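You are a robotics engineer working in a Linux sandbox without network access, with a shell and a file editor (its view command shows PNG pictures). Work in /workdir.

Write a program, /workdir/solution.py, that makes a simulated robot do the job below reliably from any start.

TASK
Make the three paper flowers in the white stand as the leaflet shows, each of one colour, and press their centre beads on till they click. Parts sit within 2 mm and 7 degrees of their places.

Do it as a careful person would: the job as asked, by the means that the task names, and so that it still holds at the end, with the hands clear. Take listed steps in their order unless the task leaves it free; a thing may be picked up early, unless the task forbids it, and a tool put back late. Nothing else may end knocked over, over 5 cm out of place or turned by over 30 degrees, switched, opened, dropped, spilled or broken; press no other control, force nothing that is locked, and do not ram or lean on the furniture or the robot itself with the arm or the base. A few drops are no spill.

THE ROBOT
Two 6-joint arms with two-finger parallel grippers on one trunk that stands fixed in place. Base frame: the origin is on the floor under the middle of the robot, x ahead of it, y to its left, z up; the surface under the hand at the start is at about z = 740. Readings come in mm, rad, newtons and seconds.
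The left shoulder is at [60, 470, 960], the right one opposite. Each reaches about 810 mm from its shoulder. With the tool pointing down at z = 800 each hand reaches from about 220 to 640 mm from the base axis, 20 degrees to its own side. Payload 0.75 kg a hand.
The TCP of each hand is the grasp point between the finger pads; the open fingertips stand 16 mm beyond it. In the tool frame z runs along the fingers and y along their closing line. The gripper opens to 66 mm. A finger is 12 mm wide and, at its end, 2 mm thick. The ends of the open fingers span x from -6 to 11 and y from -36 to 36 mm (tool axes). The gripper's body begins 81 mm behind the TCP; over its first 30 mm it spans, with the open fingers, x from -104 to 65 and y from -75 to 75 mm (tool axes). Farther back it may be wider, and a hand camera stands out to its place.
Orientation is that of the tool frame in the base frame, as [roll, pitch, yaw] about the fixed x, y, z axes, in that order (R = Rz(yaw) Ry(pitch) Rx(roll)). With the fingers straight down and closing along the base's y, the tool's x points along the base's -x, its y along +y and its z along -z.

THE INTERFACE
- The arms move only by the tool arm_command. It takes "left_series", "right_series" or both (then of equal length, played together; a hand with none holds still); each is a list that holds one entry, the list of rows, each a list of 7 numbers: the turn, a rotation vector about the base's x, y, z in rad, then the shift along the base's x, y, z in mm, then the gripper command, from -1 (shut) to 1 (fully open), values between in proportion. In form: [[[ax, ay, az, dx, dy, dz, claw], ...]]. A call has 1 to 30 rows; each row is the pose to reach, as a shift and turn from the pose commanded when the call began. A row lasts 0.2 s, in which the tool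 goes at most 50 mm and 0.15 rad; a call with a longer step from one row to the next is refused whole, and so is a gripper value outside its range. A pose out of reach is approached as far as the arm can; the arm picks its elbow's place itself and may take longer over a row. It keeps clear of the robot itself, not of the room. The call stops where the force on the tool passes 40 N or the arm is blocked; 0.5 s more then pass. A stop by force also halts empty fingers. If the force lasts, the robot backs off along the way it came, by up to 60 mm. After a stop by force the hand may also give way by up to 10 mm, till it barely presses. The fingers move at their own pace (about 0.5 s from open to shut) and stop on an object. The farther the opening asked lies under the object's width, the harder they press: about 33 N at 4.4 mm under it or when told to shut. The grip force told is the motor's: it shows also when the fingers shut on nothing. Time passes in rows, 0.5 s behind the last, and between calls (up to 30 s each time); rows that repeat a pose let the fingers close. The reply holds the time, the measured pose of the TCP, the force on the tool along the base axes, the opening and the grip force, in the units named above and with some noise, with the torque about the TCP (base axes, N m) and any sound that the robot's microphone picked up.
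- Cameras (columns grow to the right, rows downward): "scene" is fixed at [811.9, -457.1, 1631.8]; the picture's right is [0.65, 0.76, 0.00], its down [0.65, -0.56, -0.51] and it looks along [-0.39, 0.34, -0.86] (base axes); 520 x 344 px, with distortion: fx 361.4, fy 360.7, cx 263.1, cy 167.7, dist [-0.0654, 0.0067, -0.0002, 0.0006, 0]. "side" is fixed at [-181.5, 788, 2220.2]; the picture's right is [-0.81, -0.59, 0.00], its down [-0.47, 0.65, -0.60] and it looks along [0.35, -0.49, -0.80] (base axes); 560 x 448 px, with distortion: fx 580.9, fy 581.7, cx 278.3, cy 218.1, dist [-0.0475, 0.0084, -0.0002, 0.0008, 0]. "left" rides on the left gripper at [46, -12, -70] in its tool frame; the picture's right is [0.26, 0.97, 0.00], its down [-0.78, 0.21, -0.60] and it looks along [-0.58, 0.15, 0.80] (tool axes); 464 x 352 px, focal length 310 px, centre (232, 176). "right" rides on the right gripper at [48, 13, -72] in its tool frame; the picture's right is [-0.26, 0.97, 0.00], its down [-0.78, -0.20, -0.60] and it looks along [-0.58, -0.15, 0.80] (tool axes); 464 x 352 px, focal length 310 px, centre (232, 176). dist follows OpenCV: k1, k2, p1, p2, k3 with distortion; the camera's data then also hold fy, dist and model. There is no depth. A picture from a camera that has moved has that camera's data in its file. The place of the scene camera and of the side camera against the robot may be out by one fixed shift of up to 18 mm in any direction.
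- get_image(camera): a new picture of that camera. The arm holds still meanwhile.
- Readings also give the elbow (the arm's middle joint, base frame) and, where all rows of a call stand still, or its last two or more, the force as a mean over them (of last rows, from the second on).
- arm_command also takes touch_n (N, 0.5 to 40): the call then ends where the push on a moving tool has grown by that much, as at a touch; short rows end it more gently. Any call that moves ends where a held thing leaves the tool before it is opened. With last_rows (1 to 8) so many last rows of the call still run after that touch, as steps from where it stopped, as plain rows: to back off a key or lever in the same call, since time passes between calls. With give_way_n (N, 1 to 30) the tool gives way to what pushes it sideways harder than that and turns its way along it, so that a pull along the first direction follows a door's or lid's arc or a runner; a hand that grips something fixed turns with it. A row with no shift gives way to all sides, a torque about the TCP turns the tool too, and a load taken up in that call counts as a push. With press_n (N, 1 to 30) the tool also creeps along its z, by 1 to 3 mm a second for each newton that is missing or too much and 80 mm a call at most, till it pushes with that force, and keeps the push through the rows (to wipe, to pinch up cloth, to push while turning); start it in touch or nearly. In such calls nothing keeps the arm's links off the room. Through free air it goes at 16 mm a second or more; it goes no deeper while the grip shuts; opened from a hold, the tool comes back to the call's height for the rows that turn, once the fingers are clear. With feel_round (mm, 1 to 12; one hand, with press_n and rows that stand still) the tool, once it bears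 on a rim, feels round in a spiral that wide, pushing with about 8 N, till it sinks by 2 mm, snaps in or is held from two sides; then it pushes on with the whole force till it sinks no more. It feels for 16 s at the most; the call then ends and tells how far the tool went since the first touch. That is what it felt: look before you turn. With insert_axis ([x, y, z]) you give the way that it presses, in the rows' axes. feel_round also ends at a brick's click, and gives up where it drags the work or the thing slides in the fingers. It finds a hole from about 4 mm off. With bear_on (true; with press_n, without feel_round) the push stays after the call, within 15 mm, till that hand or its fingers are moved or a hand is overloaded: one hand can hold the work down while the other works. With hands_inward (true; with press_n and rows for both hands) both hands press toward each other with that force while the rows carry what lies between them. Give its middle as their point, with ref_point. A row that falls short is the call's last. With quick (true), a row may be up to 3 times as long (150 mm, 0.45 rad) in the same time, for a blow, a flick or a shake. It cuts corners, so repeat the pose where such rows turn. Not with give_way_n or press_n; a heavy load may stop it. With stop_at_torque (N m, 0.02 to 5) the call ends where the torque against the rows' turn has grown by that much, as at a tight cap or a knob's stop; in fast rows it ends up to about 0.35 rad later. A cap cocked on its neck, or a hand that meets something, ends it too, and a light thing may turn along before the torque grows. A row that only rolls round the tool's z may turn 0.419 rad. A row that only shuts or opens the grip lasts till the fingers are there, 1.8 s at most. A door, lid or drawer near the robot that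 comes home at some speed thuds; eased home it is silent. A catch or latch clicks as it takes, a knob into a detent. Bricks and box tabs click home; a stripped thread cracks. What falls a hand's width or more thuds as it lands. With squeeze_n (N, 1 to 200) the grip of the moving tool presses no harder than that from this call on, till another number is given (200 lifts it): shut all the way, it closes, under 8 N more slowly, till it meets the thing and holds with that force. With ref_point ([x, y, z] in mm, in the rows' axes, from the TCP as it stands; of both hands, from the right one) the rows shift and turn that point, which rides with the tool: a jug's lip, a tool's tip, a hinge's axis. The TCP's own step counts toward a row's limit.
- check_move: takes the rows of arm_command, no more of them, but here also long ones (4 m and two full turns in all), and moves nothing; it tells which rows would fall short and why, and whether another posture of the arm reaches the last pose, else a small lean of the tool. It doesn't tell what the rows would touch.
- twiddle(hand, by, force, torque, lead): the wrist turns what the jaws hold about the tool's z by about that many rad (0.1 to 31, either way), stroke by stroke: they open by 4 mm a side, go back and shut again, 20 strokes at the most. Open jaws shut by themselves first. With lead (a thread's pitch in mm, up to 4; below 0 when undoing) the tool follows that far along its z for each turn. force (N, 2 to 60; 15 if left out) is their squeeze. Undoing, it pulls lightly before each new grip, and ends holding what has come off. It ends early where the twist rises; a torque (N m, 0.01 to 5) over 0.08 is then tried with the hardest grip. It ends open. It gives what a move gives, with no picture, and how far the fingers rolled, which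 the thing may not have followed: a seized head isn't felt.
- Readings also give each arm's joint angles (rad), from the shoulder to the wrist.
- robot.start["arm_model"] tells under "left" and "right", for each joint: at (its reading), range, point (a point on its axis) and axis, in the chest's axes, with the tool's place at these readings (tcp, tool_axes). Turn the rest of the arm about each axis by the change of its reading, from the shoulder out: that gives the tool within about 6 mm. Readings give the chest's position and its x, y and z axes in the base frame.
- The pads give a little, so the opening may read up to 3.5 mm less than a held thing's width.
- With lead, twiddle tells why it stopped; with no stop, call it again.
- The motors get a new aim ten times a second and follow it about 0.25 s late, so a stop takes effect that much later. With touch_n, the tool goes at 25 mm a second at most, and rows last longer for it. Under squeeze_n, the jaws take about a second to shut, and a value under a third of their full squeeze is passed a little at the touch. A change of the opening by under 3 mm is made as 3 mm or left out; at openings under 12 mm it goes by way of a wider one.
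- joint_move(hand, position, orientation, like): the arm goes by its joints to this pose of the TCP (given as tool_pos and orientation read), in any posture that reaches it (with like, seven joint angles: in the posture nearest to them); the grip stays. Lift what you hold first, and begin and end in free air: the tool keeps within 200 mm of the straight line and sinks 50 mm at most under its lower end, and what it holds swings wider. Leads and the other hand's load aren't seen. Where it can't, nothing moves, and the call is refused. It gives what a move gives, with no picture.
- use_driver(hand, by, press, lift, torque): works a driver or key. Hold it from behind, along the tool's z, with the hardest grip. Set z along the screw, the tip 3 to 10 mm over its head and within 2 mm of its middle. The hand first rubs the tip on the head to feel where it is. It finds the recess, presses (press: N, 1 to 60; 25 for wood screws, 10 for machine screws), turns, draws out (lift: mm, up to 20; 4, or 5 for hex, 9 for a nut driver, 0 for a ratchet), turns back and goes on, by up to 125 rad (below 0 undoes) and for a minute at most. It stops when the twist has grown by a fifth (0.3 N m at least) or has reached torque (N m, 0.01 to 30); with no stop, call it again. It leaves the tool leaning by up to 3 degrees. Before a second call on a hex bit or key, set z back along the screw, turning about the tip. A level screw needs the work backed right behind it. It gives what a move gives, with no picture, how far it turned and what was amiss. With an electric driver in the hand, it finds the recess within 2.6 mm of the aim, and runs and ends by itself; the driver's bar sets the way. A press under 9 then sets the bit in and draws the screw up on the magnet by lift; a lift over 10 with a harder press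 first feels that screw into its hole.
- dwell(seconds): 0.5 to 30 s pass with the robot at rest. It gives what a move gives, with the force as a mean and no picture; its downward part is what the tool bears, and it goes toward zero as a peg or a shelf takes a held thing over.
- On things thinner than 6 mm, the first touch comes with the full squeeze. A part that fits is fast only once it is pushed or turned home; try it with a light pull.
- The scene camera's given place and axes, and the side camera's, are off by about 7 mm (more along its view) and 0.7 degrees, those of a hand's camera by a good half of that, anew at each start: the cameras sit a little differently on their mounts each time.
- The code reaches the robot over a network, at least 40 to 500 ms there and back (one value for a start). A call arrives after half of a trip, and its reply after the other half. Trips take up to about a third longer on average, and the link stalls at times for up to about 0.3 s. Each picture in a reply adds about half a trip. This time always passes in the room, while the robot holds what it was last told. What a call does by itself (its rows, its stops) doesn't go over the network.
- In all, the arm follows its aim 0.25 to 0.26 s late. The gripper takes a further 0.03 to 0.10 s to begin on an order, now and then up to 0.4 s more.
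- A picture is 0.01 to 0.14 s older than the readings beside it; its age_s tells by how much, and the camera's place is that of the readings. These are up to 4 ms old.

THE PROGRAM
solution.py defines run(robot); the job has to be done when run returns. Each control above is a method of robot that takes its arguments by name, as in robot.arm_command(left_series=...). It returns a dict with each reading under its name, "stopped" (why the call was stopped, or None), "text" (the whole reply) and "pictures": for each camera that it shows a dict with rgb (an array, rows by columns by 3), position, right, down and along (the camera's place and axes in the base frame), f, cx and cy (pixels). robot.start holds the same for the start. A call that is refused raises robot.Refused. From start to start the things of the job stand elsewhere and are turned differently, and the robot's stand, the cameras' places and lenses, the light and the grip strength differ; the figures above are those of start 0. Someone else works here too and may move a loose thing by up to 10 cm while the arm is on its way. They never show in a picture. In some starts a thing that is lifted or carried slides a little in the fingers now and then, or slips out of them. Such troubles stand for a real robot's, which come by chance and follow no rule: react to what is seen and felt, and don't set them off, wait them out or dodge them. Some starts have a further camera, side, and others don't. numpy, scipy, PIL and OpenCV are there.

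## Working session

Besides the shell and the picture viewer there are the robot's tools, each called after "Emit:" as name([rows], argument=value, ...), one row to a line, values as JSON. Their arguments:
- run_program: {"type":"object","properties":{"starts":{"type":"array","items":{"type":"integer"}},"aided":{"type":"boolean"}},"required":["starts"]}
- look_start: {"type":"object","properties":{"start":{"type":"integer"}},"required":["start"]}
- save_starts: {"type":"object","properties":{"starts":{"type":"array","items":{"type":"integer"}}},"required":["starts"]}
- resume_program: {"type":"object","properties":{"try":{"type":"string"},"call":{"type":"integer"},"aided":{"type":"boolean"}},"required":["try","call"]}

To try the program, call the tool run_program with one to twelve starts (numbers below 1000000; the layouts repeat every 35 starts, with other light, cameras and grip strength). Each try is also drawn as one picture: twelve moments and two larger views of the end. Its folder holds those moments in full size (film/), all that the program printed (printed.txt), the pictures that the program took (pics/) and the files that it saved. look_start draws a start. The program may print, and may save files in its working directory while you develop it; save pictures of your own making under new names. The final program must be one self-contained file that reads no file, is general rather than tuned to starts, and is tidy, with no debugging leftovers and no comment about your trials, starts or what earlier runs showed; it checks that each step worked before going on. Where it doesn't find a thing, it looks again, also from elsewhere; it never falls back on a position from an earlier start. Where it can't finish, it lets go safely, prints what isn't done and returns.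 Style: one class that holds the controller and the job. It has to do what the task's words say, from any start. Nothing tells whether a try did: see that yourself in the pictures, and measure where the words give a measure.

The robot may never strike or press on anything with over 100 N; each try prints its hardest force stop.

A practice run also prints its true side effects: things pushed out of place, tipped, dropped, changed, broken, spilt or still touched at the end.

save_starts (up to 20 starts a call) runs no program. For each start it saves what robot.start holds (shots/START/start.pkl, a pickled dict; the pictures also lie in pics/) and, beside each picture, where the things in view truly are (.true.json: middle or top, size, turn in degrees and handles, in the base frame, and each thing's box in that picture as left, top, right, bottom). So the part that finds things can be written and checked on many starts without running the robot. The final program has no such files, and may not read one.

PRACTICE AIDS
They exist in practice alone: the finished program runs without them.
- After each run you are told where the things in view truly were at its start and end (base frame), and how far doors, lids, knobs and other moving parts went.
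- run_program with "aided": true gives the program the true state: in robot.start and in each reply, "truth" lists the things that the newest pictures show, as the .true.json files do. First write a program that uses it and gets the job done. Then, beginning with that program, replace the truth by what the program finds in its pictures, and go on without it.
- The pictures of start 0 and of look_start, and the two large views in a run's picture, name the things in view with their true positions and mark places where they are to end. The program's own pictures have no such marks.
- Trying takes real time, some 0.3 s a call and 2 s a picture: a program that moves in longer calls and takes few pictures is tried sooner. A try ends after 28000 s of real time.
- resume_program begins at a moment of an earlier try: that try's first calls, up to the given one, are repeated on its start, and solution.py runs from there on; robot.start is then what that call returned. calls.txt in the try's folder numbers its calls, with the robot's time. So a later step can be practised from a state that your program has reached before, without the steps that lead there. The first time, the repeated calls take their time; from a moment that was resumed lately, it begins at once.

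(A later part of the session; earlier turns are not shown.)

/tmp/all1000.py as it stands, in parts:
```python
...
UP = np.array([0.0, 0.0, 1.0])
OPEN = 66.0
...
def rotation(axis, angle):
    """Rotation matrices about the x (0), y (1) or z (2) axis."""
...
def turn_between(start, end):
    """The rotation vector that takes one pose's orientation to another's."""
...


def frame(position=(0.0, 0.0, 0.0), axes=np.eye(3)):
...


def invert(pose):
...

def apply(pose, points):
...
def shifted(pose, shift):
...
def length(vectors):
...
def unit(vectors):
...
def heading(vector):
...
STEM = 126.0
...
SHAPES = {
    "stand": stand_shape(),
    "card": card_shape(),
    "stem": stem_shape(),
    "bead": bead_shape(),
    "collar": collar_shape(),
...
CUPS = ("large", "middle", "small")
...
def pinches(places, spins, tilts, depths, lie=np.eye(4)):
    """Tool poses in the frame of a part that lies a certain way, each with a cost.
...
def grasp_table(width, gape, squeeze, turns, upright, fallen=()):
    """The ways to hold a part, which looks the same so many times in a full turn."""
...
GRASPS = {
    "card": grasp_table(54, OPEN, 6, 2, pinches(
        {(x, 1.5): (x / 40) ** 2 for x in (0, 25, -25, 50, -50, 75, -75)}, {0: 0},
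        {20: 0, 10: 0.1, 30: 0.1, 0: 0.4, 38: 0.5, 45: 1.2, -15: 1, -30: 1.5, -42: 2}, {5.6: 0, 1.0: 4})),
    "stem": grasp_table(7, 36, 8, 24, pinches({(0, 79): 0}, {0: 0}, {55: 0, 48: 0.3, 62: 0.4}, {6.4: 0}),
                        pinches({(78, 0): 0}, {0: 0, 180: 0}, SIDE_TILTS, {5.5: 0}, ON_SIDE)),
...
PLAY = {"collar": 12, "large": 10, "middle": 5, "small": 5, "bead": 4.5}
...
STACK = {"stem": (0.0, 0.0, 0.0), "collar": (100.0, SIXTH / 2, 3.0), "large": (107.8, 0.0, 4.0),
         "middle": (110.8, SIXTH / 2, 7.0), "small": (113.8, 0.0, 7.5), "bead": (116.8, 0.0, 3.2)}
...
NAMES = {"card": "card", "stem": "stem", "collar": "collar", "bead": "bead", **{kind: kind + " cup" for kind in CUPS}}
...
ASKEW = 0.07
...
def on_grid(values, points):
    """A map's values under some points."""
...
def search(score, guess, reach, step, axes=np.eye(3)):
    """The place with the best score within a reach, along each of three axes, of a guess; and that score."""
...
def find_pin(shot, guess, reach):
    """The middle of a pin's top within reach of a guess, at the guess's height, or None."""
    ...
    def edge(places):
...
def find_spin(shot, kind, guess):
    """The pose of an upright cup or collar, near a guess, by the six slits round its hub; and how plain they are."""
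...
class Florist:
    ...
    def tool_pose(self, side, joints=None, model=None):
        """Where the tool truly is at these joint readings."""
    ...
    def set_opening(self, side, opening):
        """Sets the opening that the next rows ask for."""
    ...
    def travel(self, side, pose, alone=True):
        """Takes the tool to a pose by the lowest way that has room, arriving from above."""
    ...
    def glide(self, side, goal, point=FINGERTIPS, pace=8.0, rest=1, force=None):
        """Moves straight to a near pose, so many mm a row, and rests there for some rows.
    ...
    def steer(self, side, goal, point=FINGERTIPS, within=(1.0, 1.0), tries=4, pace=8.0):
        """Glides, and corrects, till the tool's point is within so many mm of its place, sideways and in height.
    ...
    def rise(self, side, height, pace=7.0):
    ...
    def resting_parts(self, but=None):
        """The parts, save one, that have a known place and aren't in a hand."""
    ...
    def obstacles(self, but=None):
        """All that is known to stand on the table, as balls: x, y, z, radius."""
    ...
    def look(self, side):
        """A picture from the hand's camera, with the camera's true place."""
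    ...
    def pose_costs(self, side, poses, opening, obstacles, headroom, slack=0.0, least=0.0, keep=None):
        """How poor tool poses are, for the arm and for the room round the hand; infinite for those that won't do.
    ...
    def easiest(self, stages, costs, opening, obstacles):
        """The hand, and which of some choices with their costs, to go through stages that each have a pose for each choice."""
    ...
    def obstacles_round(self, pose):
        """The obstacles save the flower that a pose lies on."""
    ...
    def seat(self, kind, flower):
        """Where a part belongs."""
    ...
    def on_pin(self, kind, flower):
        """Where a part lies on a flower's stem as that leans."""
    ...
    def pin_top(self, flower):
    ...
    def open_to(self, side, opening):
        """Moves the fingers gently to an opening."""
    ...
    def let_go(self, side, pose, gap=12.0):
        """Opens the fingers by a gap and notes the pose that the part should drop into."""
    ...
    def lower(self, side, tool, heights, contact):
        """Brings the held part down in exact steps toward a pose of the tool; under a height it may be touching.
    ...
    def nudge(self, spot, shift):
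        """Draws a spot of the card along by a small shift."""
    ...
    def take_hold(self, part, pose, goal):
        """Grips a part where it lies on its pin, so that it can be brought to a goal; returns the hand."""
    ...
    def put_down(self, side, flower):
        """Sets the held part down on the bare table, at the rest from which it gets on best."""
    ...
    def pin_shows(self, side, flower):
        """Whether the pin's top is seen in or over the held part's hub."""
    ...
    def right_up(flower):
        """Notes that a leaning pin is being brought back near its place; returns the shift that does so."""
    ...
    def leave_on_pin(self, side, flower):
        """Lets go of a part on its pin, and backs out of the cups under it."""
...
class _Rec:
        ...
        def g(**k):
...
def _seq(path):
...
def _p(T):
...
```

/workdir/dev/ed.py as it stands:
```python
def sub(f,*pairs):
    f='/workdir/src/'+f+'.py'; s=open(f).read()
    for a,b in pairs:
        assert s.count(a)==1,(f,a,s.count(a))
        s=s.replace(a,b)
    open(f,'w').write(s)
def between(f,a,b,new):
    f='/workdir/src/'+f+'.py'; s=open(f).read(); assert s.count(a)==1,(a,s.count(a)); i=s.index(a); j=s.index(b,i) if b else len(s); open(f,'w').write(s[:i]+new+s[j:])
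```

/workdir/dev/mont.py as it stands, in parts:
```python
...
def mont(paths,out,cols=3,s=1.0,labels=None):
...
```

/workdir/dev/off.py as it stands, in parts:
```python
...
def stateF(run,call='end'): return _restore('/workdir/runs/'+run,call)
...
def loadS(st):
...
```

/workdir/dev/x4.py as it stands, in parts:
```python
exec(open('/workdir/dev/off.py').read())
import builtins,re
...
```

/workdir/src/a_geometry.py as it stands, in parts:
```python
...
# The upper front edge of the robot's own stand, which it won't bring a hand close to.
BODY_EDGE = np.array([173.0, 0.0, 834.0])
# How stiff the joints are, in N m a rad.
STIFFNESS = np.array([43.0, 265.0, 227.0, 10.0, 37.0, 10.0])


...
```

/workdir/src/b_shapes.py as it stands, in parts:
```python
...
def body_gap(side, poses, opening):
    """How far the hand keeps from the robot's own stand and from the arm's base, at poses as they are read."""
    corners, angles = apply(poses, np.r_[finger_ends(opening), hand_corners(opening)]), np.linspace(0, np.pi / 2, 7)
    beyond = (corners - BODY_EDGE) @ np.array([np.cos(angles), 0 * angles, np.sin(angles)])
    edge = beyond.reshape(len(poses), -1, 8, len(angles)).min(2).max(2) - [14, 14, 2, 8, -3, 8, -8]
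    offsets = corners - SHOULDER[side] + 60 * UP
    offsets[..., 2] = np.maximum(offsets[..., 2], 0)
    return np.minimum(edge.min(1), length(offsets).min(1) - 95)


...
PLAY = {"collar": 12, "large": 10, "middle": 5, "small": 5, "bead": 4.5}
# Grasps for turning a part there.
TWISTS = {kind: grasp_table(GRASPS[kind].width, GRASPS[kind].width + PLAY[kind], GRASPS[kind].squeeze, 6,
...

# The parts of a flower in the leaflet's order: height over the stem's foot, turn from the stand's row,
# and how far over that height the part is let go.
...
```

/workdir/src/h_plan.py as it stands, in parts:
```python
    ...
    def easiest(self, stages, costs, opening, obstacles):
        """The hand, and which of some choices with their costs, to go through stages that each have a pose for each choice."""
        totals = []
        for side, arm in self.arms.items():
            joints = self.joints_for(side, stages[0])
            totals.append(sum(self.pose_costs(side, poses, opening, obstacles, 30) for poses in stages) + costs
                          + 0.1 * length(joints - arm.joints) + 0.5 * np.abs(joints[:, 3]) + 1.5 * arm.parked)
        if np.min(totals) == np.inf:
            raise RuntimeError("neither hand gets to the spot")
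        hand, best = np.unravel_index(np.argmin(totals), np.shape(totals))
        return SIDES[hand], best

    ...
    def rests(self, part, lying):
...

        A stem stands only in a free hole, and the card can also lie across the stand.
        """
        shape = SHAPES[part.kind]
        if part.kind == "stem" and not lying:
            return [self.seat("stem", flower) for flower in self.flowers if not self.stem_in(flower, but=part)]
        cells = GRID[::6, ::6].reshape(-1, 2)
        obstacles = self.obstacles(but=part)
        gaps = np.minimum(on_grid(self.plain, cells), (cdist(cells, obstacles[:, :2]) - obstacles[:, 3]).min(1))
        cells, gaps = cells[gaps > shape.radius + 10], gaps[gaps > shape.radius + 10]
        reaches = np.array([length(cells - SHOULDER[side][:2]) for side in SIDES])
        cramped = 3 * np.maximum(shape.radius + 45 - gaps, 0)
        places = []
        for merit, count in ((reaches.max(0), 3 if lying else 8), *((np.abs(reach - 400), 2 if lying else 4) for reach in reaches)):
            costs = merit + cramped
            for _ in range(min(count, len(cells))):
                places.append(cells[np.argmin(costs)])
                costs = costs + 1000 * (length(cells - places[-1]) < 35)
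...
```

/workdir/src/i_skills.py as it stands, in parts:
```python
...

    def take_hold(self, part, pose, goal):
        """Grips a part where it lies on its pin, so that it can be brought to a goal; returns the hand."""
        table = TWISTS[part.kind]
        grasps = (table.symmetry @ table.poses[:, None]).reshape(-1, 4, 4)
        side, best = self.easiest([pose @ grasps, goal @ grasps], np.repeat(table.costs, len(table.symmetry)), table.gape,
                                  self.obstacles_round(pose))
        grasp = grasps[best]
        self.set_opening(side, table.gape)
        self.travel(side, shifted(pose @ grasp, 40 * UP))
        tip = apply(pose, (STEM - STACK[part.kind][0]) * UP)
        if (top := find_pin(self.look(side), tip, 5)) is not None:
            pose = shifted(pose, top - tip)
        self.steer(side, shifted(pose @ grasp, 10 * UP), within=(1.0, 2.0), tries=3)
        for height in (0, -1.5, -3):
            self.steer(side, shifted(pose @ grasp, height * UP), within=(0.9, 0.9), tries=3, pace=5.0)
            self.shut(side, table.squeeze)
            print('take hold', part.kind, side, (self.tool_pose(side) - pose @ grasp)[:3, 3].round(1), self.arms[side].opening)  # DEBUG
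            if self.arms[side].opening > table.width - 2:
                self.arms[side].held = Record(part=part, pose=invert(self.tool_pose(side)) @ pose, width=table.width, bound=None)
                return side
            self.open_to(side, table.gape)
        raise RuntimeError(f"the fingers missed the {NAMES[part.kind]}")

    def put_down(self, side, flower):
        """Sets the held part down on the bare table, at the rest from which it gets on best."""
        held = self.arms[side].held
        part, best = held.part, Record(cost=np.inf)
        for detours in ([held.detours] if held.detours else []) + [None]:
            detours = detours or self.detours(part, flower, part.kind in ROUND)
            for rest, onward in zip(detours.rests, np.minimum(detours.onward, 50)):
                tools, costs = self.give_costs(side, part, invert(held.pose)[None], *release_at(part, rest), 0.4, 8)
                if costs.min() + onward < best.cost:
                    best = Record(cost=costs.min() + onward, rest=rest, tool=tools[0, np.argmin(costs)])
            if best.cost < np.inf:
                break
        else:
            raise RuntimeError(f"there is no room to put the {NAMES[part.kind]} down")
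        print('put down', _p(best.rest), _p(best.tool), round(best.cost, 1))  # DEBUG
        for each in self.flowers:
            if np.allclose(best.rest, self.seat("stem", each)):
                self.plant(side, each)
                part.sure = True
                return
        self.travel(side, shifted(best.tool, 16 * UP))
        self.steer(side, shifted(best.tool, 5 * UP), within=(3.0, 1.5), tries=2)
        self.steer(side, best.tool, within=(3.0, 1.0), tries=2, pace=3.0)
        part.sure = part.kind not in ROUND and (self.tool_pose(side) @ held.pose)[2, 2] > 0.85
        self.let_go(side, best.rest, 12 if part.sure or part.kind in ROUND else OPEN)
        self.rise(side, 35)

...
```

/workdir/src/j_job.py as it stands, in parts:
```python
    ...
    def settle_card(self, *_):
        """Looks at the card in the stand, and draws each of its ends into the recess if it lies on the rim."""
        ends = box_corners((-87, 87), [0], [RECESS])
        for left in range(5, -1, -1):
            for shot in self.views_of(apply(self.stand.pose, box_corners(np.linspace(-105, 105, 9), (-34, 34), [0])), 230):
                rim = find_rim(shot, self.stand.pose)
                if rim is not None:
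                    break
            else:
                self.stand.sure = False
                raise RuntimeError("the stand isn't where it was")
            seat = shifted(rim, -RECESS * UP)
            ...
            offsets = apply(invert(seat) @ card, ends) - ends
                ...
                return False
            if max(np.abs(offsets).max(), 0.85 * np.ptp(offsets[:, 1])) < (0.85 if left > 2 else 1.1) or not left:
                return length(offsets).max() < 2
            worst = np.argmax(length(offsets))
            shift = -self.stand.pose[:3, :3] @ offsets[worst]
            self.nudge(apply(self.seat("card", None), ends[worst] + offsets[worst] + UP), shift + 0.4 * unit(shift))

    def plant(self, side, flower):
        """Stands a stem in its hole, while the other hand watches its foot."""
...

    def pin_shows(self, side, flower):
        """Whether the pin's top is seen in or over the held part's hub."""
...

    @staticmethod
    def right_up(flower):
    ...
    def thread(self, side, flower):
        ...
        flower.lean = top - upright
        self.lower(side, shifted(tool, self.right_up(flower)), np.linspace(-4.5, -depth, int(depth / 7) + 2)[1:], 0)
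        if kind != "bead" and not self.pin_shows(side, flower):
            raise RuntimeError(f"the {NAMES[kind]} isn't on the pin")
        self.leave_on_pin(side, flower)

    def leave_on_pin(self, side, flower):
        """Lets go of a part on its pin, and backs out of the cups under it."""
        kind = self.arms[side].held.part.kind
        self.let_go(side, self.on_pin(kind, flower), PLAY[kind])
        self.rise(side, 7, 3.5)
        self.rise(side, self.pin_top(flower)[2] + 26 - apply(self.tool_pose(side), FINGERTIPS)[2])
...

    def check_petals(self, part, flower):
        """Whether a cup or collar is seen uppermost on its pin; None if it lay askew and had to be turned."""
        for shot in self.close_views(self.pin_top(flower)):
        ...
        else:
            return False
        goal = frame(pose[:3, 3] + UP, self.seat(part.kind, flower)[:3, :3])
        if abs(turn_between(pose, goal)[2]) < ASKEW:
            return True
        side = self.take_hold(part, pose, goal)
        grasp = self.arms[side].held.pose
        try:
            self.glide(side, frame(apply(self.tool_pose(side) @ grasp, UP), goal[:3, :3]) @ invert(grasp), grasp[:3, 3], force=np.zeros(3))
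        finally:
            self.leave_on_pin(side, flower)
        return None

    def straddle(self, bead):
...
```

```bash
cd /workdir; python3 - <<'E'
exec(open('/workdir/dev/ed.py').read())
sub('a_geometry',('''BODY_EDGE = np.array([173.0, 0.0, 834.0])
''','''BODY_EDGE = np.array([173.0, 0.0, 834.0])
# The right end of that stand; a wall may rise just beyond it.
WALL_Y = -630.0
'''))
sub('b_shapes',('''    """How far the hand keeps from the robot's own stand and from the arm's base, at poses as they are read."""''',
 '''    """How far the hand keeps from the robot's own stand, the arm's base and the wall, at poses as they are read."""'''),
 ('''    return np.minimum(edge.min(1), length(offsets).min(1) - 95)''','''    return np.min([edge.min(1), length(offsets).min(1) - 95, corners[..., 1].min(1) - WALL_Y], 0)'''))
between('b_shapes','# Grasps for turning a part there.','# The parts of a flower in the leaflet','''# Grasps for turning a part there. A cup is taken from inside, where there is more room, by opening the fingers.
TWIST_TILTS = {30: 0, 20: 0.2, 38: 0.2, 5: 0.6, 46: 0.8}
TWISTS = {"collar": grasp_table(48, OPEN, 5, 6, pinches({(0, 7.3): 0}, {30: 0, 22: 1, 38: 1}, TWIST_TILTS, {6: 0})),
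          **{kind: grasp_table(2 * SHAPES[kind].radius - 4, 2 * SHAPES[kind].radius - 20, 5, 6,
                               pinches({(0, SHAPES[kind].height): 0}, {0: 0, 30: 0.3}, TWIST_TILTS, {5: 0})) for kind in CUPS}}

''')
sub('h_plan',('''        gaps = np.minimum(on_grid(self.plain, cells), (cdist(cells, obstacles[:, :2]) - obstacles[:, 3]).min(1))
''','''        gaps = np.min([on_grid(self.plain, cells), (cdist(cells, obstacles[:, :2]) - obstacles[:, 3]).min(1),
                       cells[:, 1] - WALL_Y - 130], 0)
'''),('''sum(self.pose_costs(side, poses, opening, obstacles, 30) for poses in stages)''','''sum(self.pose_costs(side, poses, opening, obstacles, 30, 0.5) for poses in stages)'''))
between('i_skills','    def take_hold(self','    def put_down(self','''    def twist(self, part, pose, goal):
        """Turns a part on its pin from a pose to a goal."""
        table = TWISTS[part.kind]
        grasps = (table.symmetry @ table.poses[:, None]).reshape(-1, 4, 4)
        side, best = self.easiest([pose @ grasps, goal @ grasps], np.repeat(table.costs, len(table.symmetry)), table.gape,
                                  self.obstacles_round(pose))
        self.set_opening(side, OPEN)
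        self.travel(side, shifted(pose @ grasps[best], 35 * UP))
        tip, hub = apply(pose, (STEM - STACK[part.kind][0]) * UP), invert(grasps[best])[:3, 3]
        top = find_pin(self.look(side), tip, 5)
        tool = shifted(pose @ grasps[best], 0 * UP if top is None else top - tip)
        self.open_to(side, table.gape)
        self.steer(side, shifted(tool, 12 * UP), hub, (1.0, 2.0), 3)
        miss = self.steer(side, tool, hub, (1.3, 1.3), 3, 5.0)
        if length(miss) < 5:
            self.open_to(side, table.width)
            print('twist', part.kind, side, _p(tool), miss.round(1), self.arms[side].opening)  # DEBUG
            self.glide(side, frame(apply(self.tool_pose(side), hub) + UP, goal[:3, :3]) @ grasps[best], hub, force=np.zeros(3))
            self.open_to(side, table.gape)
        self.rise(side, 7, 3.5)
        self.rise(side, 25)

''')
between('j_job','    def pin_shows(self','    @staticmethod','''    def check_threaded(self, side, flower):
        """Makes sure that the pin's top is seen in or over the held part's hub, and that the part hasn't turned in the fingers."""
        held, shot = self.arms[side].held, self.look(side)
        pose = shot.tool @ held.pose
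        seen, plainness = find_spin(shot, held.part.kind, pose)
        if plainness > 0.45 and length(turn_between(pose, seen)) > 0.8 * ASKEW:
            held.pose = invert(shot.tool) @ seen
            raise RuntimeError(f"the {NAMES[held.part.kind]} has turned in the fingers")
        if find_pin(shot, apply(pose, apply(invert(pose), self.pin_top(flower)) * UP), 4) is None:
            raise RuntimeError(f"the {NAMES[held.part.kind]} isn't on the pin")

''')
sub('j_job',('''        self.lower(side, shifted(tool, self.right_up(flower)), np.linspace(-4.5, -depth, int(depth / 7) + 2)[1:], 0)
        if kind != "bead" and not self.pin_shows(side, flower):
            raise RuntimeError(f"the {NAMES[kind]} isn't on the pin")
''','''        shift = self.right_up(flower)
        if depth > 6 or length(shift) > 0.7:
            self.lower(side, shifted(tool, shift), np.linspace(-4.5, -depth, int(depth / 7) + 2)[1:], 0)
        if kind != "bead":
            self.check_threaded(side, flower)
'''),
('''        """Lets go of a part on its pin, and backs out of the cups under it."""
        kind = self.arms[side].held.part.kind
        self.let_go(side, self.on_pin(kind, flower), PLAY[kind])
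''','''        """Lets go of a part on its pin, and backs out of the cups under it, freeing any that the fingers are wedged in."""
        arm, kind = self.arms[side], self.arms[side].held.part.kind
        gape = min(GRASPS[kind].width + PLAY[kind], OPEN)
        self.let_go(side, self.on_pin(kind, flower), PLAY[kind])
        for _ in range(3):
            if arm.opening < gape - 1.1:
                self.rise(side, 3.5)
                self.open_to(side, arm.opening - 3)
                self.open_to(side, gape)
'''),
('''        goal = frame(pose[:3, 3] + UP, self.seat(part.kind, flower)[:3, :3])
        if abs(turn_between(pose, goal)[2]) < ASKEW:
            return True
        side = self.take_hold(part, pose, goal)
        grasp = self.arms[side].held.pose
        try:
            self.glide(side, frame(apply(self.tool_pose(side) @ grasp, UP), goal[:3, :3]) @ invert(grasp), grasp[:3, 3], force=np.zeros(3))
        finally:
            self.leave_on_pin(side, flower)
        return None
''','''        goal = frame(pose[:3, 3], self.seat(part.kind, flower)[:3, :3])
        if abs(turn_between(pose, goal)[2]) > ASKEW:
            self.twist(part, pose, goal)
            raise RuntimeError(f"the {NAMES[part.kind]} lay askew")
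        return True
'''),
('''        """Whether a cup or collar is seen uppermost on its pin; None if it lay askew and had to be turned."""''','''        """Whether a cup or collar is seen uppermost on its pin. One that lies askew is turned, and has to be checked again."""'''),
('''        for left in range(5, -1, -1):
            for shot''','''        for play in (0.42, 0.65, 0.85, 1.1, 1.1, 2.0):
            for shot'''),
('''            if max(np.abs(offsets).max(), 0.85 * np.ptp(offsets[:, 1])) < (0.85 if left > 2 else 1.1) or not left:
                return length(offsets).max() < 2
''','''            if max((np.abs(offsets) - [0.35, 0, 0]).max(), 0.7 * np.ptp(offsets[:, 1])) < play:
                return True
'''),
('''            self.nudge(apply(self.seat("card", None), ends[worst] + offsets[worst] + UP), shift + 0.4 * unit(shift))
''','''            self.nudge(apply(self.seat("card", None), ends[worst] + offsets[worst] + UP), shift + 0.4 * unit(shift))
        return False
'''))
E
python3 - <<'E'
exec(open('/workdir/dev/off.py').read())
for k in CUPS: print(k,SHAPES[k].radius,SHAPES[k].height,np.round(SHAPES[k].profile,1).tolist())
F=stateF('033_start94',625); fl=F.flowers[0]
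for k in ('collar',*CUPS):
  for d in (-29,-20,-8,8,24,29):
    goal=F.on_pin(k,fl); pose=goal@frame(axes=rotation(2,np.radians(d))); t=TWISTS[k]; g=(t.symmetry@t.poses[:,None]).reshape(-1,4,4)
    try:
        s,b=F.easiest([pose@g,goal@g],np.repeat(t.costs,6),t.gape,F.obstacles_round(pose)); print(k,d,s,_p(pose@g[b]))
    except RuntimeError as e: print(k,d,e)
E
grep -n "Trouble\|^shove\|^A " runs/031_start43/trace.txt | cut -c1-120 | head -30
```

```text
large 28.0 13.0 [[6.5, 12.9, 18.2, 22.1, 24.3, 25.8, 26.8, 27.4, 27.8, 28.0], [2.1, 2.5, 3.8, 5.7, 7.4, 9.0, 10.5, 11.7, 12.6, 13.0]]
middle 21.5 13.0 [[6.5, 10.8, 14.5, 17.2, 18.7, 19.8, 20.6, 21.1, 21.4, 21.5], [1.8, 2.2, 3.6, 5.5, 7.3, 8.9, 10.5, 11.7, 12.6, 13.0]]
small 15.5 12.0 [[6.5, 9.0, 11.1, 12.8, 13.7, 14.4, 14.9, 15.2, 15.4, 15.5], [2.4, 2.7, 3.6, 5.1, 6.6, 8.1, 9.5, 10.7, 11.6, 12.0]]
collar -29 neither hand gets to the spot
collar -20 neither hand gets to the spot
collar -8 left [565.6, 47.8, 863.2] tilt 46.0 az -95 yaw -94.9
collar 8 left [564.3, 47.8, 863.2] tilt 46.0 az -87 yaw -86.9
collar 24 left [561.9, 47.3, 863.2] tilt 46.0 az -71 yaw -70.9
collar 29 neither hand gets to the spot
large -29 left [565.4, 48.3, 877.7] tilt 46.0 az -94 yaw -93.9
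large -20 left [563.9, 48.5, 879.2] tilt 38.0 az -85 yaw -84.9
large -8 left [561.9, 48.1, 879.2] tilt 38.0 az -73 yaw -72.9
large 8 left [559.6, 46.8, 880.5] tilt 30.0 az -57 yaw -56.9
large 24 left [561.7, 47.8, 877.7] tilt 46.0 az -71 yaw -70.9
large 29 left [560.9, 47.5, 877.7] tilt 46.0 az -66 yaw -65.9
middle -29 left [565.4, 48.3, 880.7] tilt 46.0 az -94 yaw -93.9
middle -20 left [563.9, 48.5, 882.2] tilt 38.0 az -85 yaw -84.9
middle -8 left [561.9, 48.1, 882.2] tilt 38.0 az -73 yaw -72.9
middle 8 left [559.6, 46.8, 883.5] tilt 30.0 az -57 yaw -56.9
middle 24 left [561.7, 47.8, 880.7] tilt 46.0 az -71 yaw -70.9
middle 29 left [560.9, 47.5, 880.7] tilt 46.0 az -66 yaw -65.9
small -29 left [560.5, 47.5, 884.2] tilt 38.0 az -64 yaw -63.9
small -20 left [563.9, 48.5, 884.2] tilt 38.0 az -85 yaw -84.9
small -8 left [561.9, 48.1, 884.2] tilt 38.0 az -73 yaw -72.9
small 8 left [559.6, 46.8, 885.5] tilt 30.0 az -57 yaw -56.9
small 24 left [561.7, 47.8, 882.7] tilt 46.0 az -71 yaw -70.9
small 29 left [560.9, 47.5, 882.7] tilt 46.0 az -66 yaw -65.9
311:Trouble: the stand isn't where it was.
323:Trouble: the large cup sits badly in the fingers.
346:Trouble: the stand isn't where it was.
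364:Trouble: the stand isn't where it was.
387:Trouble: the stand isn't where it was.
414:Trouble: the stand isn't where it was.
432:Trouble: the stand isn't where it was.
450:Trouble: the stand isn't where it was.
477:Trouble: the stand isn't where it was.
495:Trouble: the stand isn't where it was.
515:Trouble: the stand isn't where it was.
543:Trouble: the stand isn't where it was.
561:Trouble: the stand isn't where it was.
577:Trouble: the fingers don't get round the large cup.
654:Trouble: the middle cup isn't where it was.
666:Trouble: the middle cup isn't where it was.
672:Trouble: the middle cup isn't where it was.
674:shove middle left [-1.  0.  0.] 0.8 [612.0, 220.8, 806.0] tilt 32.0 az -90 yaw -90.0
683:Trouble: no grasp is found for a purple middle cup.
716:Trouble: the middle cup isn't where it was.
747:shove middle left [-0.71  0.71  0.  ] 3.4 [514.4, 292.0, 768.9] tilt 12.0 az 150 yaw 150.0
781:shove middle left [-0.38 -0.92  0.  ] 0.3 [485.7, 381.1, 768.9] tilt 12.0 az -150 yaw -150.0
812:shove middle left [-0. -1.  0.] 0.4 [465.5, 357.1, 768.9] tilt 12.0 az -150 yaw -150.0
850:Trouble: the middle cup isn't where it was.
856:Trouble: the middle cup isn't where it was.
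897:Trouble: the middle cup isn't where it was.
908:Trouble: the middle cup isn't where it was.
```

```bash
cd /workdir; sed -n 292,345p runs/031_start43/trace.txt | cut -c1-160 | grep -v "^travel"; ls -d runs/*_start8 runs/*_start43 runs/*_start78 2>/dev/null
```

```text
petals collar green spin -0.6 plain 0.76 True
== call 279 t 510 large pink
plan large left cost 0.8 take 0.1 grasp 0 direct
   pic 76 call 282 left pick
check large [391.9, 167.6, 748.0] tilt 0.0 az 0 yaw 16.9 -> [392.4, 167.8, 748.0] tilt 0.0 az 0 yaw 17.0 0.039
shut large left 55.2 miss [ 0.7  0.4 -0. ] [396.9, 172.7, 767.7] tilt 30.0 az -133 yaw -133.0
   pic 77 call 288 left pick
load large moved [-0.1 -0.7  0. ] turn [ 0.  -0.   0.1] miss 0.046 shown 0.92 55.2
== call 288 t 528 large pink
   pic 78 call 290 left peek
load large moved [ 0.6 -5.4  1.5] turn [-29.   -4.5   0.8] miss 0.028 shown 0.91 55.0
pin score 0.02
   pic 79 call 292 left peek
load large moved [-0. -0.  0.] turn [ 0.  -0.  -0.1] miss 0.026 shown 0.91 54.8
pin score 0.54
   pic 80 call 294 left peek
load large moved [ 0.  -0.2 -0. ] turn [ 0.  -0.1 -0.2] miss 0.012 shown 0.91 54.8
pin score 0.01
Trouble: the stand isn't where it was.
== call 296 t 540 large pink
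   pic 81 call 299 right views_of
   pic 82 call 302 right views_of
   pic 83 call 304 right views_of
   pic 84 call 306 right views_of
rim [22.8  8. ] 2.0
rim [ 0.7 20.8] 3.1
rim [12.4 19.1] 1.0
rim [ 2.6 14.4] 1.0
stand [494.0, -42.0, 787.0] tilt 0.0 az 0 yaw 69.6 False
== call 306 t 561 large pink
Trouble: the large cup sits badly in the fingers.
== call 306 t 561 large pink
put down [500.0, 472.0, 740.0] tilt 0.0 az 0 yaw 30.0 [503.5, 472.0, 763.5] tilt 0.5 az -179 yaw 179.4 5.9
== call 313 t 596 large pink
plan large left cost 0.8 take 0.1 grasp 0 direct
   pic 85 call 315 left pick
check large [500.0, 472.0, 740.0] tilt 0.0 az 0 yaw 30.0 -> [500.0, 472.2, 740.0] tilt 0.0 az 0 yaw 30.3 0.039
shut large left 54.8 miss [ 0.1  0.4 -0.7] [503.3, 478.0, 759.7] tilt 30.0 az -120 yaw -119.7
   pic 86 call 320 left pick
load large moved [0.6 0.  3. ] turn [-0.3 -2.7 -0.8] miss 0.020 shown 0.91 54.8
== call 320 t 607 large pink
   pic 87 call 323 left peek
load large moved [ 2.8 -1.4 -1.8] turn [-3.5 -5.1 -2.5] miss 0.014 shown 0.92 54.8
pin score 0.26
   pic 88 call 325 left peek
load large moved [-0.  0.  0.] turn [-0.   0.   0.1] miss 0.010 shown 0.92 54.8
pin score 0.42
   pic 89 call 327 left peek
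load large moved [ 0.  0. -0.] turn [ 0.  -0.  -0.1] miss 0.016 shown 0.92 54.8
pin score 0.25
runs/013_start8
runs/014_start8
runs/015_start8
runs/024_start8
runs/025_start8
runs/029_start8
runs/031_start43
```

```bash
cd /workdir; ls runs/031_start43/pics | grep png | sort -n | sed -n 78,90p | tr '\n' ' '; python3 - <<'E'
import cv2,sys,glob
sys.path.insert(0,'dev'); from mont import mont
fs=sorted(glob.glob('runs/031_start43/pics/*.png'),key=lambda f:int(f.split('/')[-1].split('_')[0]))
sel=[f for f in fs if int(f.split('/')[-1].split('_')[0]) in (278,279,282,288,290,292,294,323,325,327)]
mont([cv2.imread(f) for f in sel][:9],'view/a.png',3,0.9,[f[-12:] for f in sel][:9])
E
for r in 024_start8 025_start8 029_start8; do grep -h "^Trouble\|^A \|three\|^Not" runs/$r/trace.txt runs/$r/printed.txt 2>/dev/null| cut -c1-80 | head -8 | tr '\n' ';'; echo; done
```

```text
307_right.png 312_right.png 316_right.png 319_left.png 326_left.png 328_left.png 330_left.png 332_left.png 337_right.png 341_right.png 343_right.png 345_right.png 355_left.png 
Trouble: the card isn't where it was.;Trouble: the stem missed its hole.;Trouble: the stem missed its hole.;Trouble: the stem missed its hole.;Trouble: the stem missed its hole.;Trouble: the stem doesn't stand in its hole.;Trouble: the stem isn't where it was.;Trouble: no grasp is found for a green stem.;
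Trouble: the collar isn't on the pin.;Trouble: the collar sits badly in the fingers.;Trouble: the fingers don't get round the collar.;Trouble: the fingers don't get round the collar.;Trouble: the fingers missed the collar.;Trouble: the fingers don't get round the collar.;Trouble: the fingers don't get round the collar.;Trouble: the fingers missed the collar.;Traceback (most recent call last):
  File "<stdin>", line 5, in <module>
  File "/workdir/dev/mont.py", line 9, in mont
    h=max(i.shape[0] for i in ims); w=max(i.shape[1] for i in ims)
ValueError: max() iterable argument is empty
```

View /workdir/view/a.png

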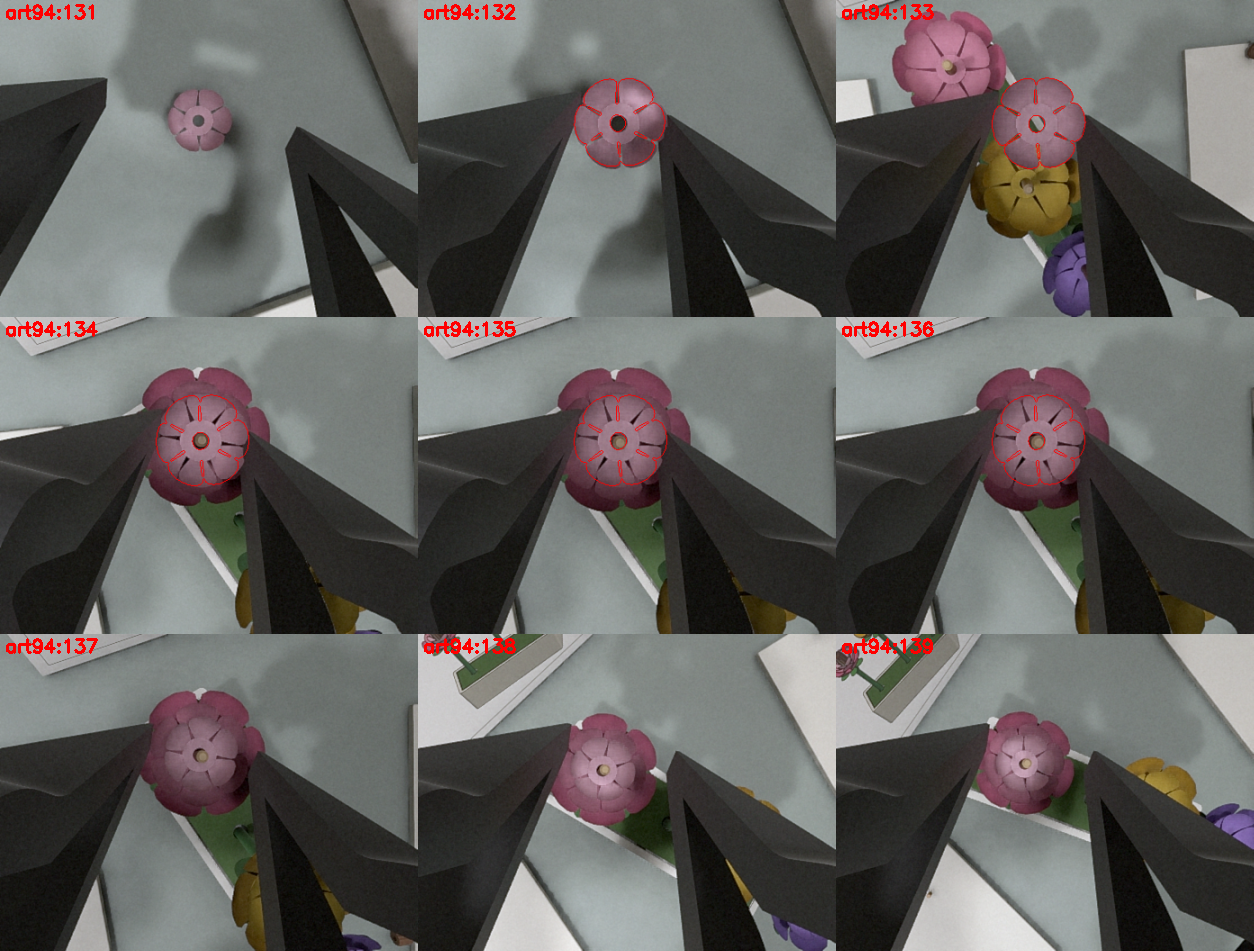

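```bash
cd /workdir; python3 - <<'E'
import cv2,sys,glob
sys.path.insert(0,'dev'); from mont import mont
fs=sorted(glob.glob('runs/031_start43/pics/*.png'),key=lambda f:int(f.split('/')[-1].split('_')[0]))
sel=[f for f in fs if 316<=int(f.split('/')[-1].split('_')[0])<=380]
sel=sel[:5]+sel[5:6]+sel[-3:]
mont([cv2.imread(f) for f in sel],'view/a.png',3,0.9,[f[-12:] for f in sel])
E
tail -25 runs/031_start43/printed.txt | cut -c1-200
```

```text
Trouble: the middle cup isn't where it was.
Trouble: the middle cup isn't where it was.
Trouble: the middle cup isn't where it was.
Traceback (most recent call last):
calls 876 pics 261 clock 2234.1 real s 4783 cpu 721
```

View /workdir/view/a.png

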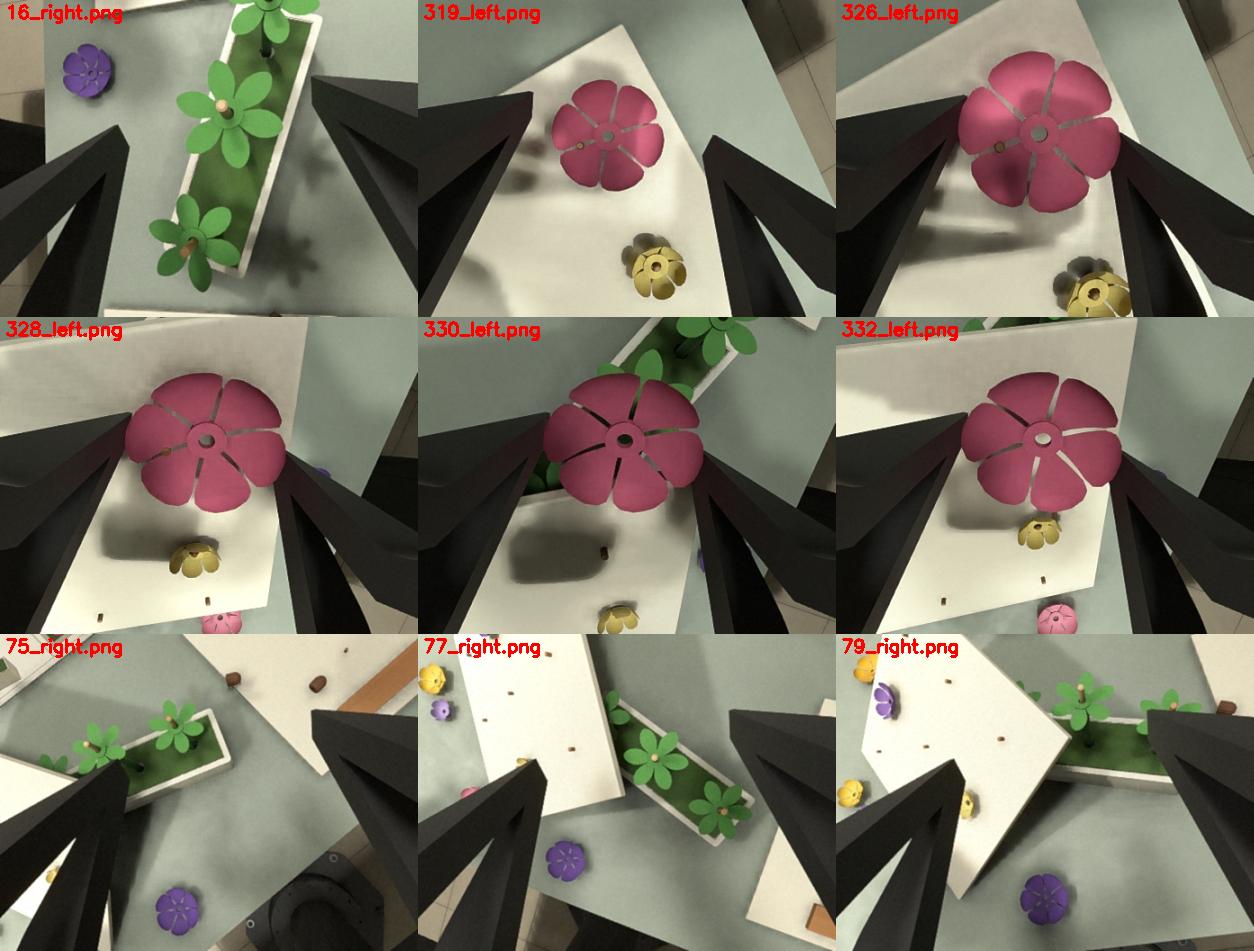

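```bash
cd /workdir; grep -n "^FITTINGS" -B8 -A6 src/b_shapes.py | cut -d- -f2- | cut -c1-200; cat > dev/x5.py <<'E'
exec(open('/workdir/dev/off.py').read())
def show(F,name):
    pegs=F.fixtures[F.fixtures[:,3]<4][:,:3]
    for p in F.resting_parts():
        if p.kind in ('collar',*CUPS):
            loc=apply(invert(p.pose),pegs); d=length(loc[:,:2]); k=np.argmin(d)
            if 3<d[k]<SHAPES[p.kind].radius+1: print(name,p.kind,p.colour,_p(p.pose),'peg r %.1f ang %.0f'%(d[k],np.degrees(heading(loc[k]))%60))
for st in range(35):
    if os.path.exists(f'/workdir/states/S{st}.pkl'): show(loadS(st),st)
for run in sorted(glob.glob('/workdir/runs/033_*')):
    name=run.split('/')[-1]; c=next(_seq(run+'/marks.seq'))[0]; show(stateF(name,c),name)
E
python3 dev/x5.py
```

```text
    "large": cup_shape(28.0, 13, 2.08, 2.04, 2.0, 0.48, 4.07, 0.60),
    "middle": cup_shape(21.5, 13, 1.77, 2.01, 1.1, 0.51, 3.47, 0.55),
    "small": cup_shape(15.5, 12, 2.45, 2.34, 1.0, 0.58, 3.51, 0.47),
}
CUPS = ("large", "middle", "small")
# The corners of the blocks that the stems stand in, in the frame of the right board.
BLOCKS = [box_corners((x - 12, x + 12), (-97.5, -73.5), (BOARD_Z, BOARD_Z + 22)) for x in (-44, 26, 96)]
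# As balls in their own frames: the left board's pegs; the right one's pegs, blocks and ledge; the leaflet and its prop.
88, 0, 88), (-82, 0, 82), [BOARD_Z + 2.5]), 3),
            np.r_[balls(box_corners((-44, 26, 96), [0], [BOARD_Z + 2.5]), 3),
                  balls(np.concatenate([(block + block.mean(0)) / 2 for block in BLOCKS]), 7),
                  balls(box_corners((-120, -108, -96), np.linspace(-56, 56, 15), [BOARD_Z + 4]), 4)],
            balls(np.r_[[[8 + 130 * rise, y, TABLE_Z + 260 * rise] for rise in np.linspace(0, 1, 15) for y in range(-200, 201, 20)],
                        box_corners((50, 90, 130, 170), (-195, 195), (TABLE_Z + 10, TABLE_Z + 40))], 15))

0 large pink [465.2, 249.5, 748.0] tilt 0.0 az 0 yaw 29.3 peg r 24.9 ang 37
2 middle yellow [338.3, 132.3, 748.0] tilt 0.0 az 0 yaw -6.8 peg r 19.1 ang 25
3 collar green [479.2, -282.5, 748.0] tilt 0.0 az 0 yaw 43.6 peg r 21.3 ang 11
4 large purple [390.4, 234.4, 748.0] tilt 0.0 az 0 yaw 4.3 peg r 21.3 ang 5
6 large pink [422.3, 365.7, 748.0] tilt 0.0 az 0 yaw 41.6 peg r 26.4 ang 16
6 small purple [518.6, 397.6, 748.0] tilt 0.0 az 0 yaw 45.2 peg r 13.8 ang 10
8 large pink [391.0, 166.1, 748.0] tilt 0.0 az 0 yaw 16.8 peg r 15.0 ang 29
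10 collar green [488.1, -198.9, 748.0] tilt 0.0 az 0 yaw 25.6 peg r 23.3 ang 53
10 large purple [424.0, 260.5, 748.0] tilt 0.0 az 0 yaw -4.9 peg r 21.2 ang 9
11 collar green [452.6, -240.3, 748.0] tilt 0.0 az 0 yaw 42.9 peg r 20.3 ang 36
11 large purple [331.7, 214.3, 748.0] tilt 0.0 az 0 yaw -17.4 peg r 14.8 ang 32
14 large pink [438.9, 369.5, 748.0] tilt 0.0 az 0 yaw 25.0 peg r 19.6 ang 2
16 large purple [397.0, 248.0, 748.0] tilt 0.0 az 0 yaw 51.9 peg r 27.2 ang 18
23 large purple [329.8, 204.2, 748.0] tilt 0.0 az 0 yaw 17.6 peg r 26.1 ang 14
30 small purple [540.2, 344.0, 748.0] tilt 0.0 az 0 yaw 19.3 peg r 15.0 ang 56
31 middle pink [423.7, 332.8, 748.0] tilt 0.0 az 0 yaw 47.1 peg r 18.1 ang 11
33 middle yellow [416.9, 279.8, 748.0] tilt 0.0 az 0 yaw 17.8 peg r 16.6 ang 22
34 collar green [479.5, -191.4, 748.0] tilt 0.0 az 0 yaw 48.4 peg r 19.5 ang 37
033_start65 small purple [541.2, 345.5, 748.0] tilt 0.0 az 0 yaw 19.0 peg r 14.8 ang 52
033_start66 middle pink [426.3, 334.4, 748.0] tilt 0.0 az 0 yaw 46.8 peg r 16.8 ang 10
033_start68 middle yellow [416.8, 279.5, 748.0] tilt 0.0 az 0 yaw 17.9 peg r 16.6 ang 23
033_start69 collar green [478.0, -191.4, 748.0] tilt 0.0 az 0 yaw -11.6 peg r 19.2 ang 45
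033_start72 middle yellow [340.4, 131.9, 748.0] tilt 0.0 az 0 yaw 53.3 peg r 19.6 ang 29
033_start73 collar green [478.1, -282.9, 748.0] tilt 0.0 az 0 yaw 43.7 peg r 21.4 ang 14
033_start74 large purple [388.6, 233.4, 748.0] tilt 0.0 az 0 yaw 4.0 peg r 20.4 ang 7
```

```bash
cd /workdir; ls -d runs/*_start11 runs/*_start46; grep -n -A14 "^== call.*large purple" runs/031_start46/trace.txt | cut -c1-150 | grep -v "travel" | head -24; cat runs/031_start46/printed.txt | head -5; python3 - <<'E'
import cv2,sys,glob
sys.path.insert(0,'/workdir/dev'); from mont import mont
import re
T=open('/workdir/runs/031_start46/trace.txt').read()
k=T.index('large purple\n'); n=int(re.search(r'pic (\d+)',T[k:])[1])
fs=sorted([f for f in glob.glob('/workdir/runs/031_start46/pics/*.png') if not f.split('/')[-1].startswith('000')],key=lambda f:int(f.split('/')[-1].split('_')[0]))
sel=fs[n:n+3]
mont([cv2.imread(f) for f in sel],'/workdir/view/a.png',3,1.0,[f[-12:] for f in sel])
E
```

```text
runs/026_start11
runs/031_start46
334:== call 328 t 597 large purple
335-plan large left cost 0.7 take 0.1 grasp 0 direct
337-   pic 85 call 330 left pick
338-check large [332.9, 214.7, 748.0] tilt 0.0 az 0 yaw -17.2 -> [332.5, 215.2, 748.0] tilt 0.0 az 0 yaw -16.9 0.016
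339-shut large left 55.4 miss [-0.3 -0.6  0.3] [338.9, 216.7, 767.7] tilt 30.0 az -167 yaw -166.9
340-   pic 86 call 335 left pick
341-load large moved [-2.2 -0.5  1.2] turn [-2.1 10.9  1.6] miss 0.017 shown 0.92 55.4
342:== call 335 t 610 large purple
344-   pic 87 call 337 left peek
345-load large moved [ 0.5 -7.8  3.3] turn [-39.6  -2.7  -0. ] miss 0.043 shown 0.91 55.4
346-pin score 1.0
347-sight [-0.4  1.5  0. ]
348-   pic 88 call 339 left peek
349-load large moved [ 3.2 -1.6 -3.1] turn [-2.8 -4.3  0.9] miss 0.093 shown 0.92 55.4
350-pin score 1.0
351-sight [ 1.7 -0.3  0. ]
352-  lowered 7 [-0.6 -0.8  1.4]
353-  lowered 4 [-0.  -0.3  0.8]
354-   pic 89 call 347 left over_pin
355-  lowered 2 [-0.3 -0.1 -0.1]
356-  lowered 0 [-0.7  0.3 -1.2]
--
366:== call 361 t 656 large purple
367-   pic 92 call 362 left close_views
Trouble: the bead missed the pin.
Trouble: the bead isn't where it was.
Trouble: the bead isn't where it was.
Traceback (most recent call last):
calls 1145 pics 279 clock 2200.3 real s 4596 cpu 295
```

View /workdir/view/a.png

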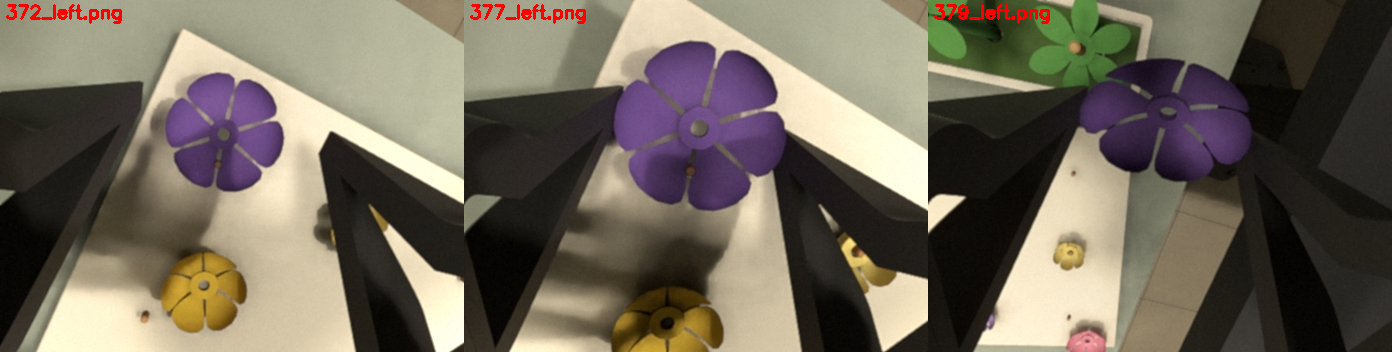

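```bash
cd /workdir; cat src/d_head.py | sed -n 20,52p; grep -n "def all_round" -A8 src/*.py | cut -d- -f3-; grep -n "^FINGERTIPS\|^CORNER" -B1 src/*.py; cat dev/full.py; cat dev/e16.py | head -30
```

```text
SIDEWAYS = {-23: 0, -13: 0.3, -31: 0.3, 76: 0, 67: 0.3}


class Florist:
    """Controls both arms and does the job. A step that goes wrong raises RuntimeError and is tried again."""

    def __init__(self, robot):
        self.robot = robot
        self.arms = {}
        for side in SIDES:
            picture = robot.start["pictures"][side]
            axes = Rotation.from_matrix(np.transpose([picture[name] for name in ("right", "down", "along")]))
            tool = forward(side, read_joints(robot.start, side))
            self.arms[side] = Record(mount=invert(tool) @ frame(picture["position"], axes.as_matrix()),
                                     white=white_of([picture["rgb"]]), aim=tool, grip=1.0, bias=np.zeros(6),
                                     roughness=np.ones(6), synced=False, parked=False, held=None, shot=None)
            self.set_errors(side, np.zeros(len(ARM_ERRORS)), [])
        self.bead = None
        self.take_readings(robot.start)
        self.overview = []
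        self.rounds = 0
        self.troubled = False
        self.boards, self.blocks, self.easel, self.plain, self.cardboard = [], [], None, None, None
        self.fixtures = np.zeros((0, 4))
        self.stand = Record(kind="stand", pose=None, sure=False)
        self.flowers = [Record(colour=colour, x=x, depth=depth, lean=np.zeros(3)) for colour, x, depth in FLOWERS]
        stock = [("card", "green"), *[("stem", "green")] * 3, *[("collar", "green")] * 3,
                 *((kind, colour) for colour in COLOURS for kind in CUPS), *[("bead", "brown")] * 3]
        self.parts = [Record(kind=kind, colour=colour, pose=None, last=None, miss=0.0, sure=False, misses=0,
                             shaded=False, placed=None, clicked=False)
                      for kind, colour in stock]
        leaflet = [("card", None), *((kind, flower) for kind in STACK for flower in self.flowers)]
        self.steps = [Record(kind=kind, flower=flower, patience=PATIENCE) for kind, flower in leaflet]
src/a_geometry.py:118:def all_round(*tilts):
    """Tool axes that lean every way at each of some tilts (degrees), and the tilt of each (rad)."""
    each = np.radians(np.repeat(tilts, 24))
    return leaning(np.tile(np.arange(24) * np.pi / 12, len(tilts)), each), each


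def looks_down(poses):
    """Whether the hand's camera sees the things between the fingers from above."""
    return poses[..., 2, :3] @ [-0.6, 0.0, 0.8] < -0.55
src/d_head.py-5-ARM_ERRORS = np.array([.015, .015, .015, .06, .04, .06, 3, 3, 4, 4, 4, .006, .006, .5, .5, .5, .004, .004, .004])
src/d_head.py:6:FINGERTIPS = np.array([3.6, 0.0, 16.0])
src/d_head.py-7-# The corner of the shut fingertips that is lowest when the tool leans.
src/d_head.py:8:CORNER = np.array([-1.4, 0.0, TIP])
def run(robot):
    _work(Florist(_Rec(robot)))

_LIMIT=800
def run(robot):
    import os,re
    st=int(re.findall(r'start(\d+)',os.getcwd())[0])
    F=Florist(_Rec(robot)); fl=F.flowers[st%3]
    F.steps=[s for s in F.steps if s.flower is None or s.flower is fl]
    for s in F.steps:
        if s.kind=='bead': s.patience=3
    contacts=Florist.contacts; withdraw=Florist.withdraw; done=[]
    def test(kind,which):
        part=next((p for p in F.parts if p.kind==kind and not p.placed and p.pose is not None),None)
        if part is None or F.reply['clock']>720: return
        print('== call %d t %.0f TEST %s %s'%(F.robot.n(),F.reply['clock'],kind,which))
        if not part.sure: F.locate(part)
        before=part.pose
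        Florist.contacts=lambda self,p,w:[c for k,c in enumerate(contacts(self,p,w)) if {'push':k<2,'hub':k==2,'petal':k>2}[which]]
        try: F.shove(part)
        finally: Florist.contacts=contacts
        want=part.pose; F.locate(part)
        print('SHOVED',kind,which,_p(before),'want',(want-before)[:3,3].round(),'got',(part.pose-before)[:3,3].round(),'up %.2f'%part.pose[2,2])
    def tests(self):
        if not done:
            done.append(1)
            for kind,which in [[('middle','hub'),('bead','push')],[('small','petal'),('collar','push')],[('collar','hub'),('large','push')],[('large','petal'),('small','hub')]][st%4]:
                self.attempt(test,kind,which)
        withdraw(self)
    Florist.withdraw=tests
    _work(F)
```

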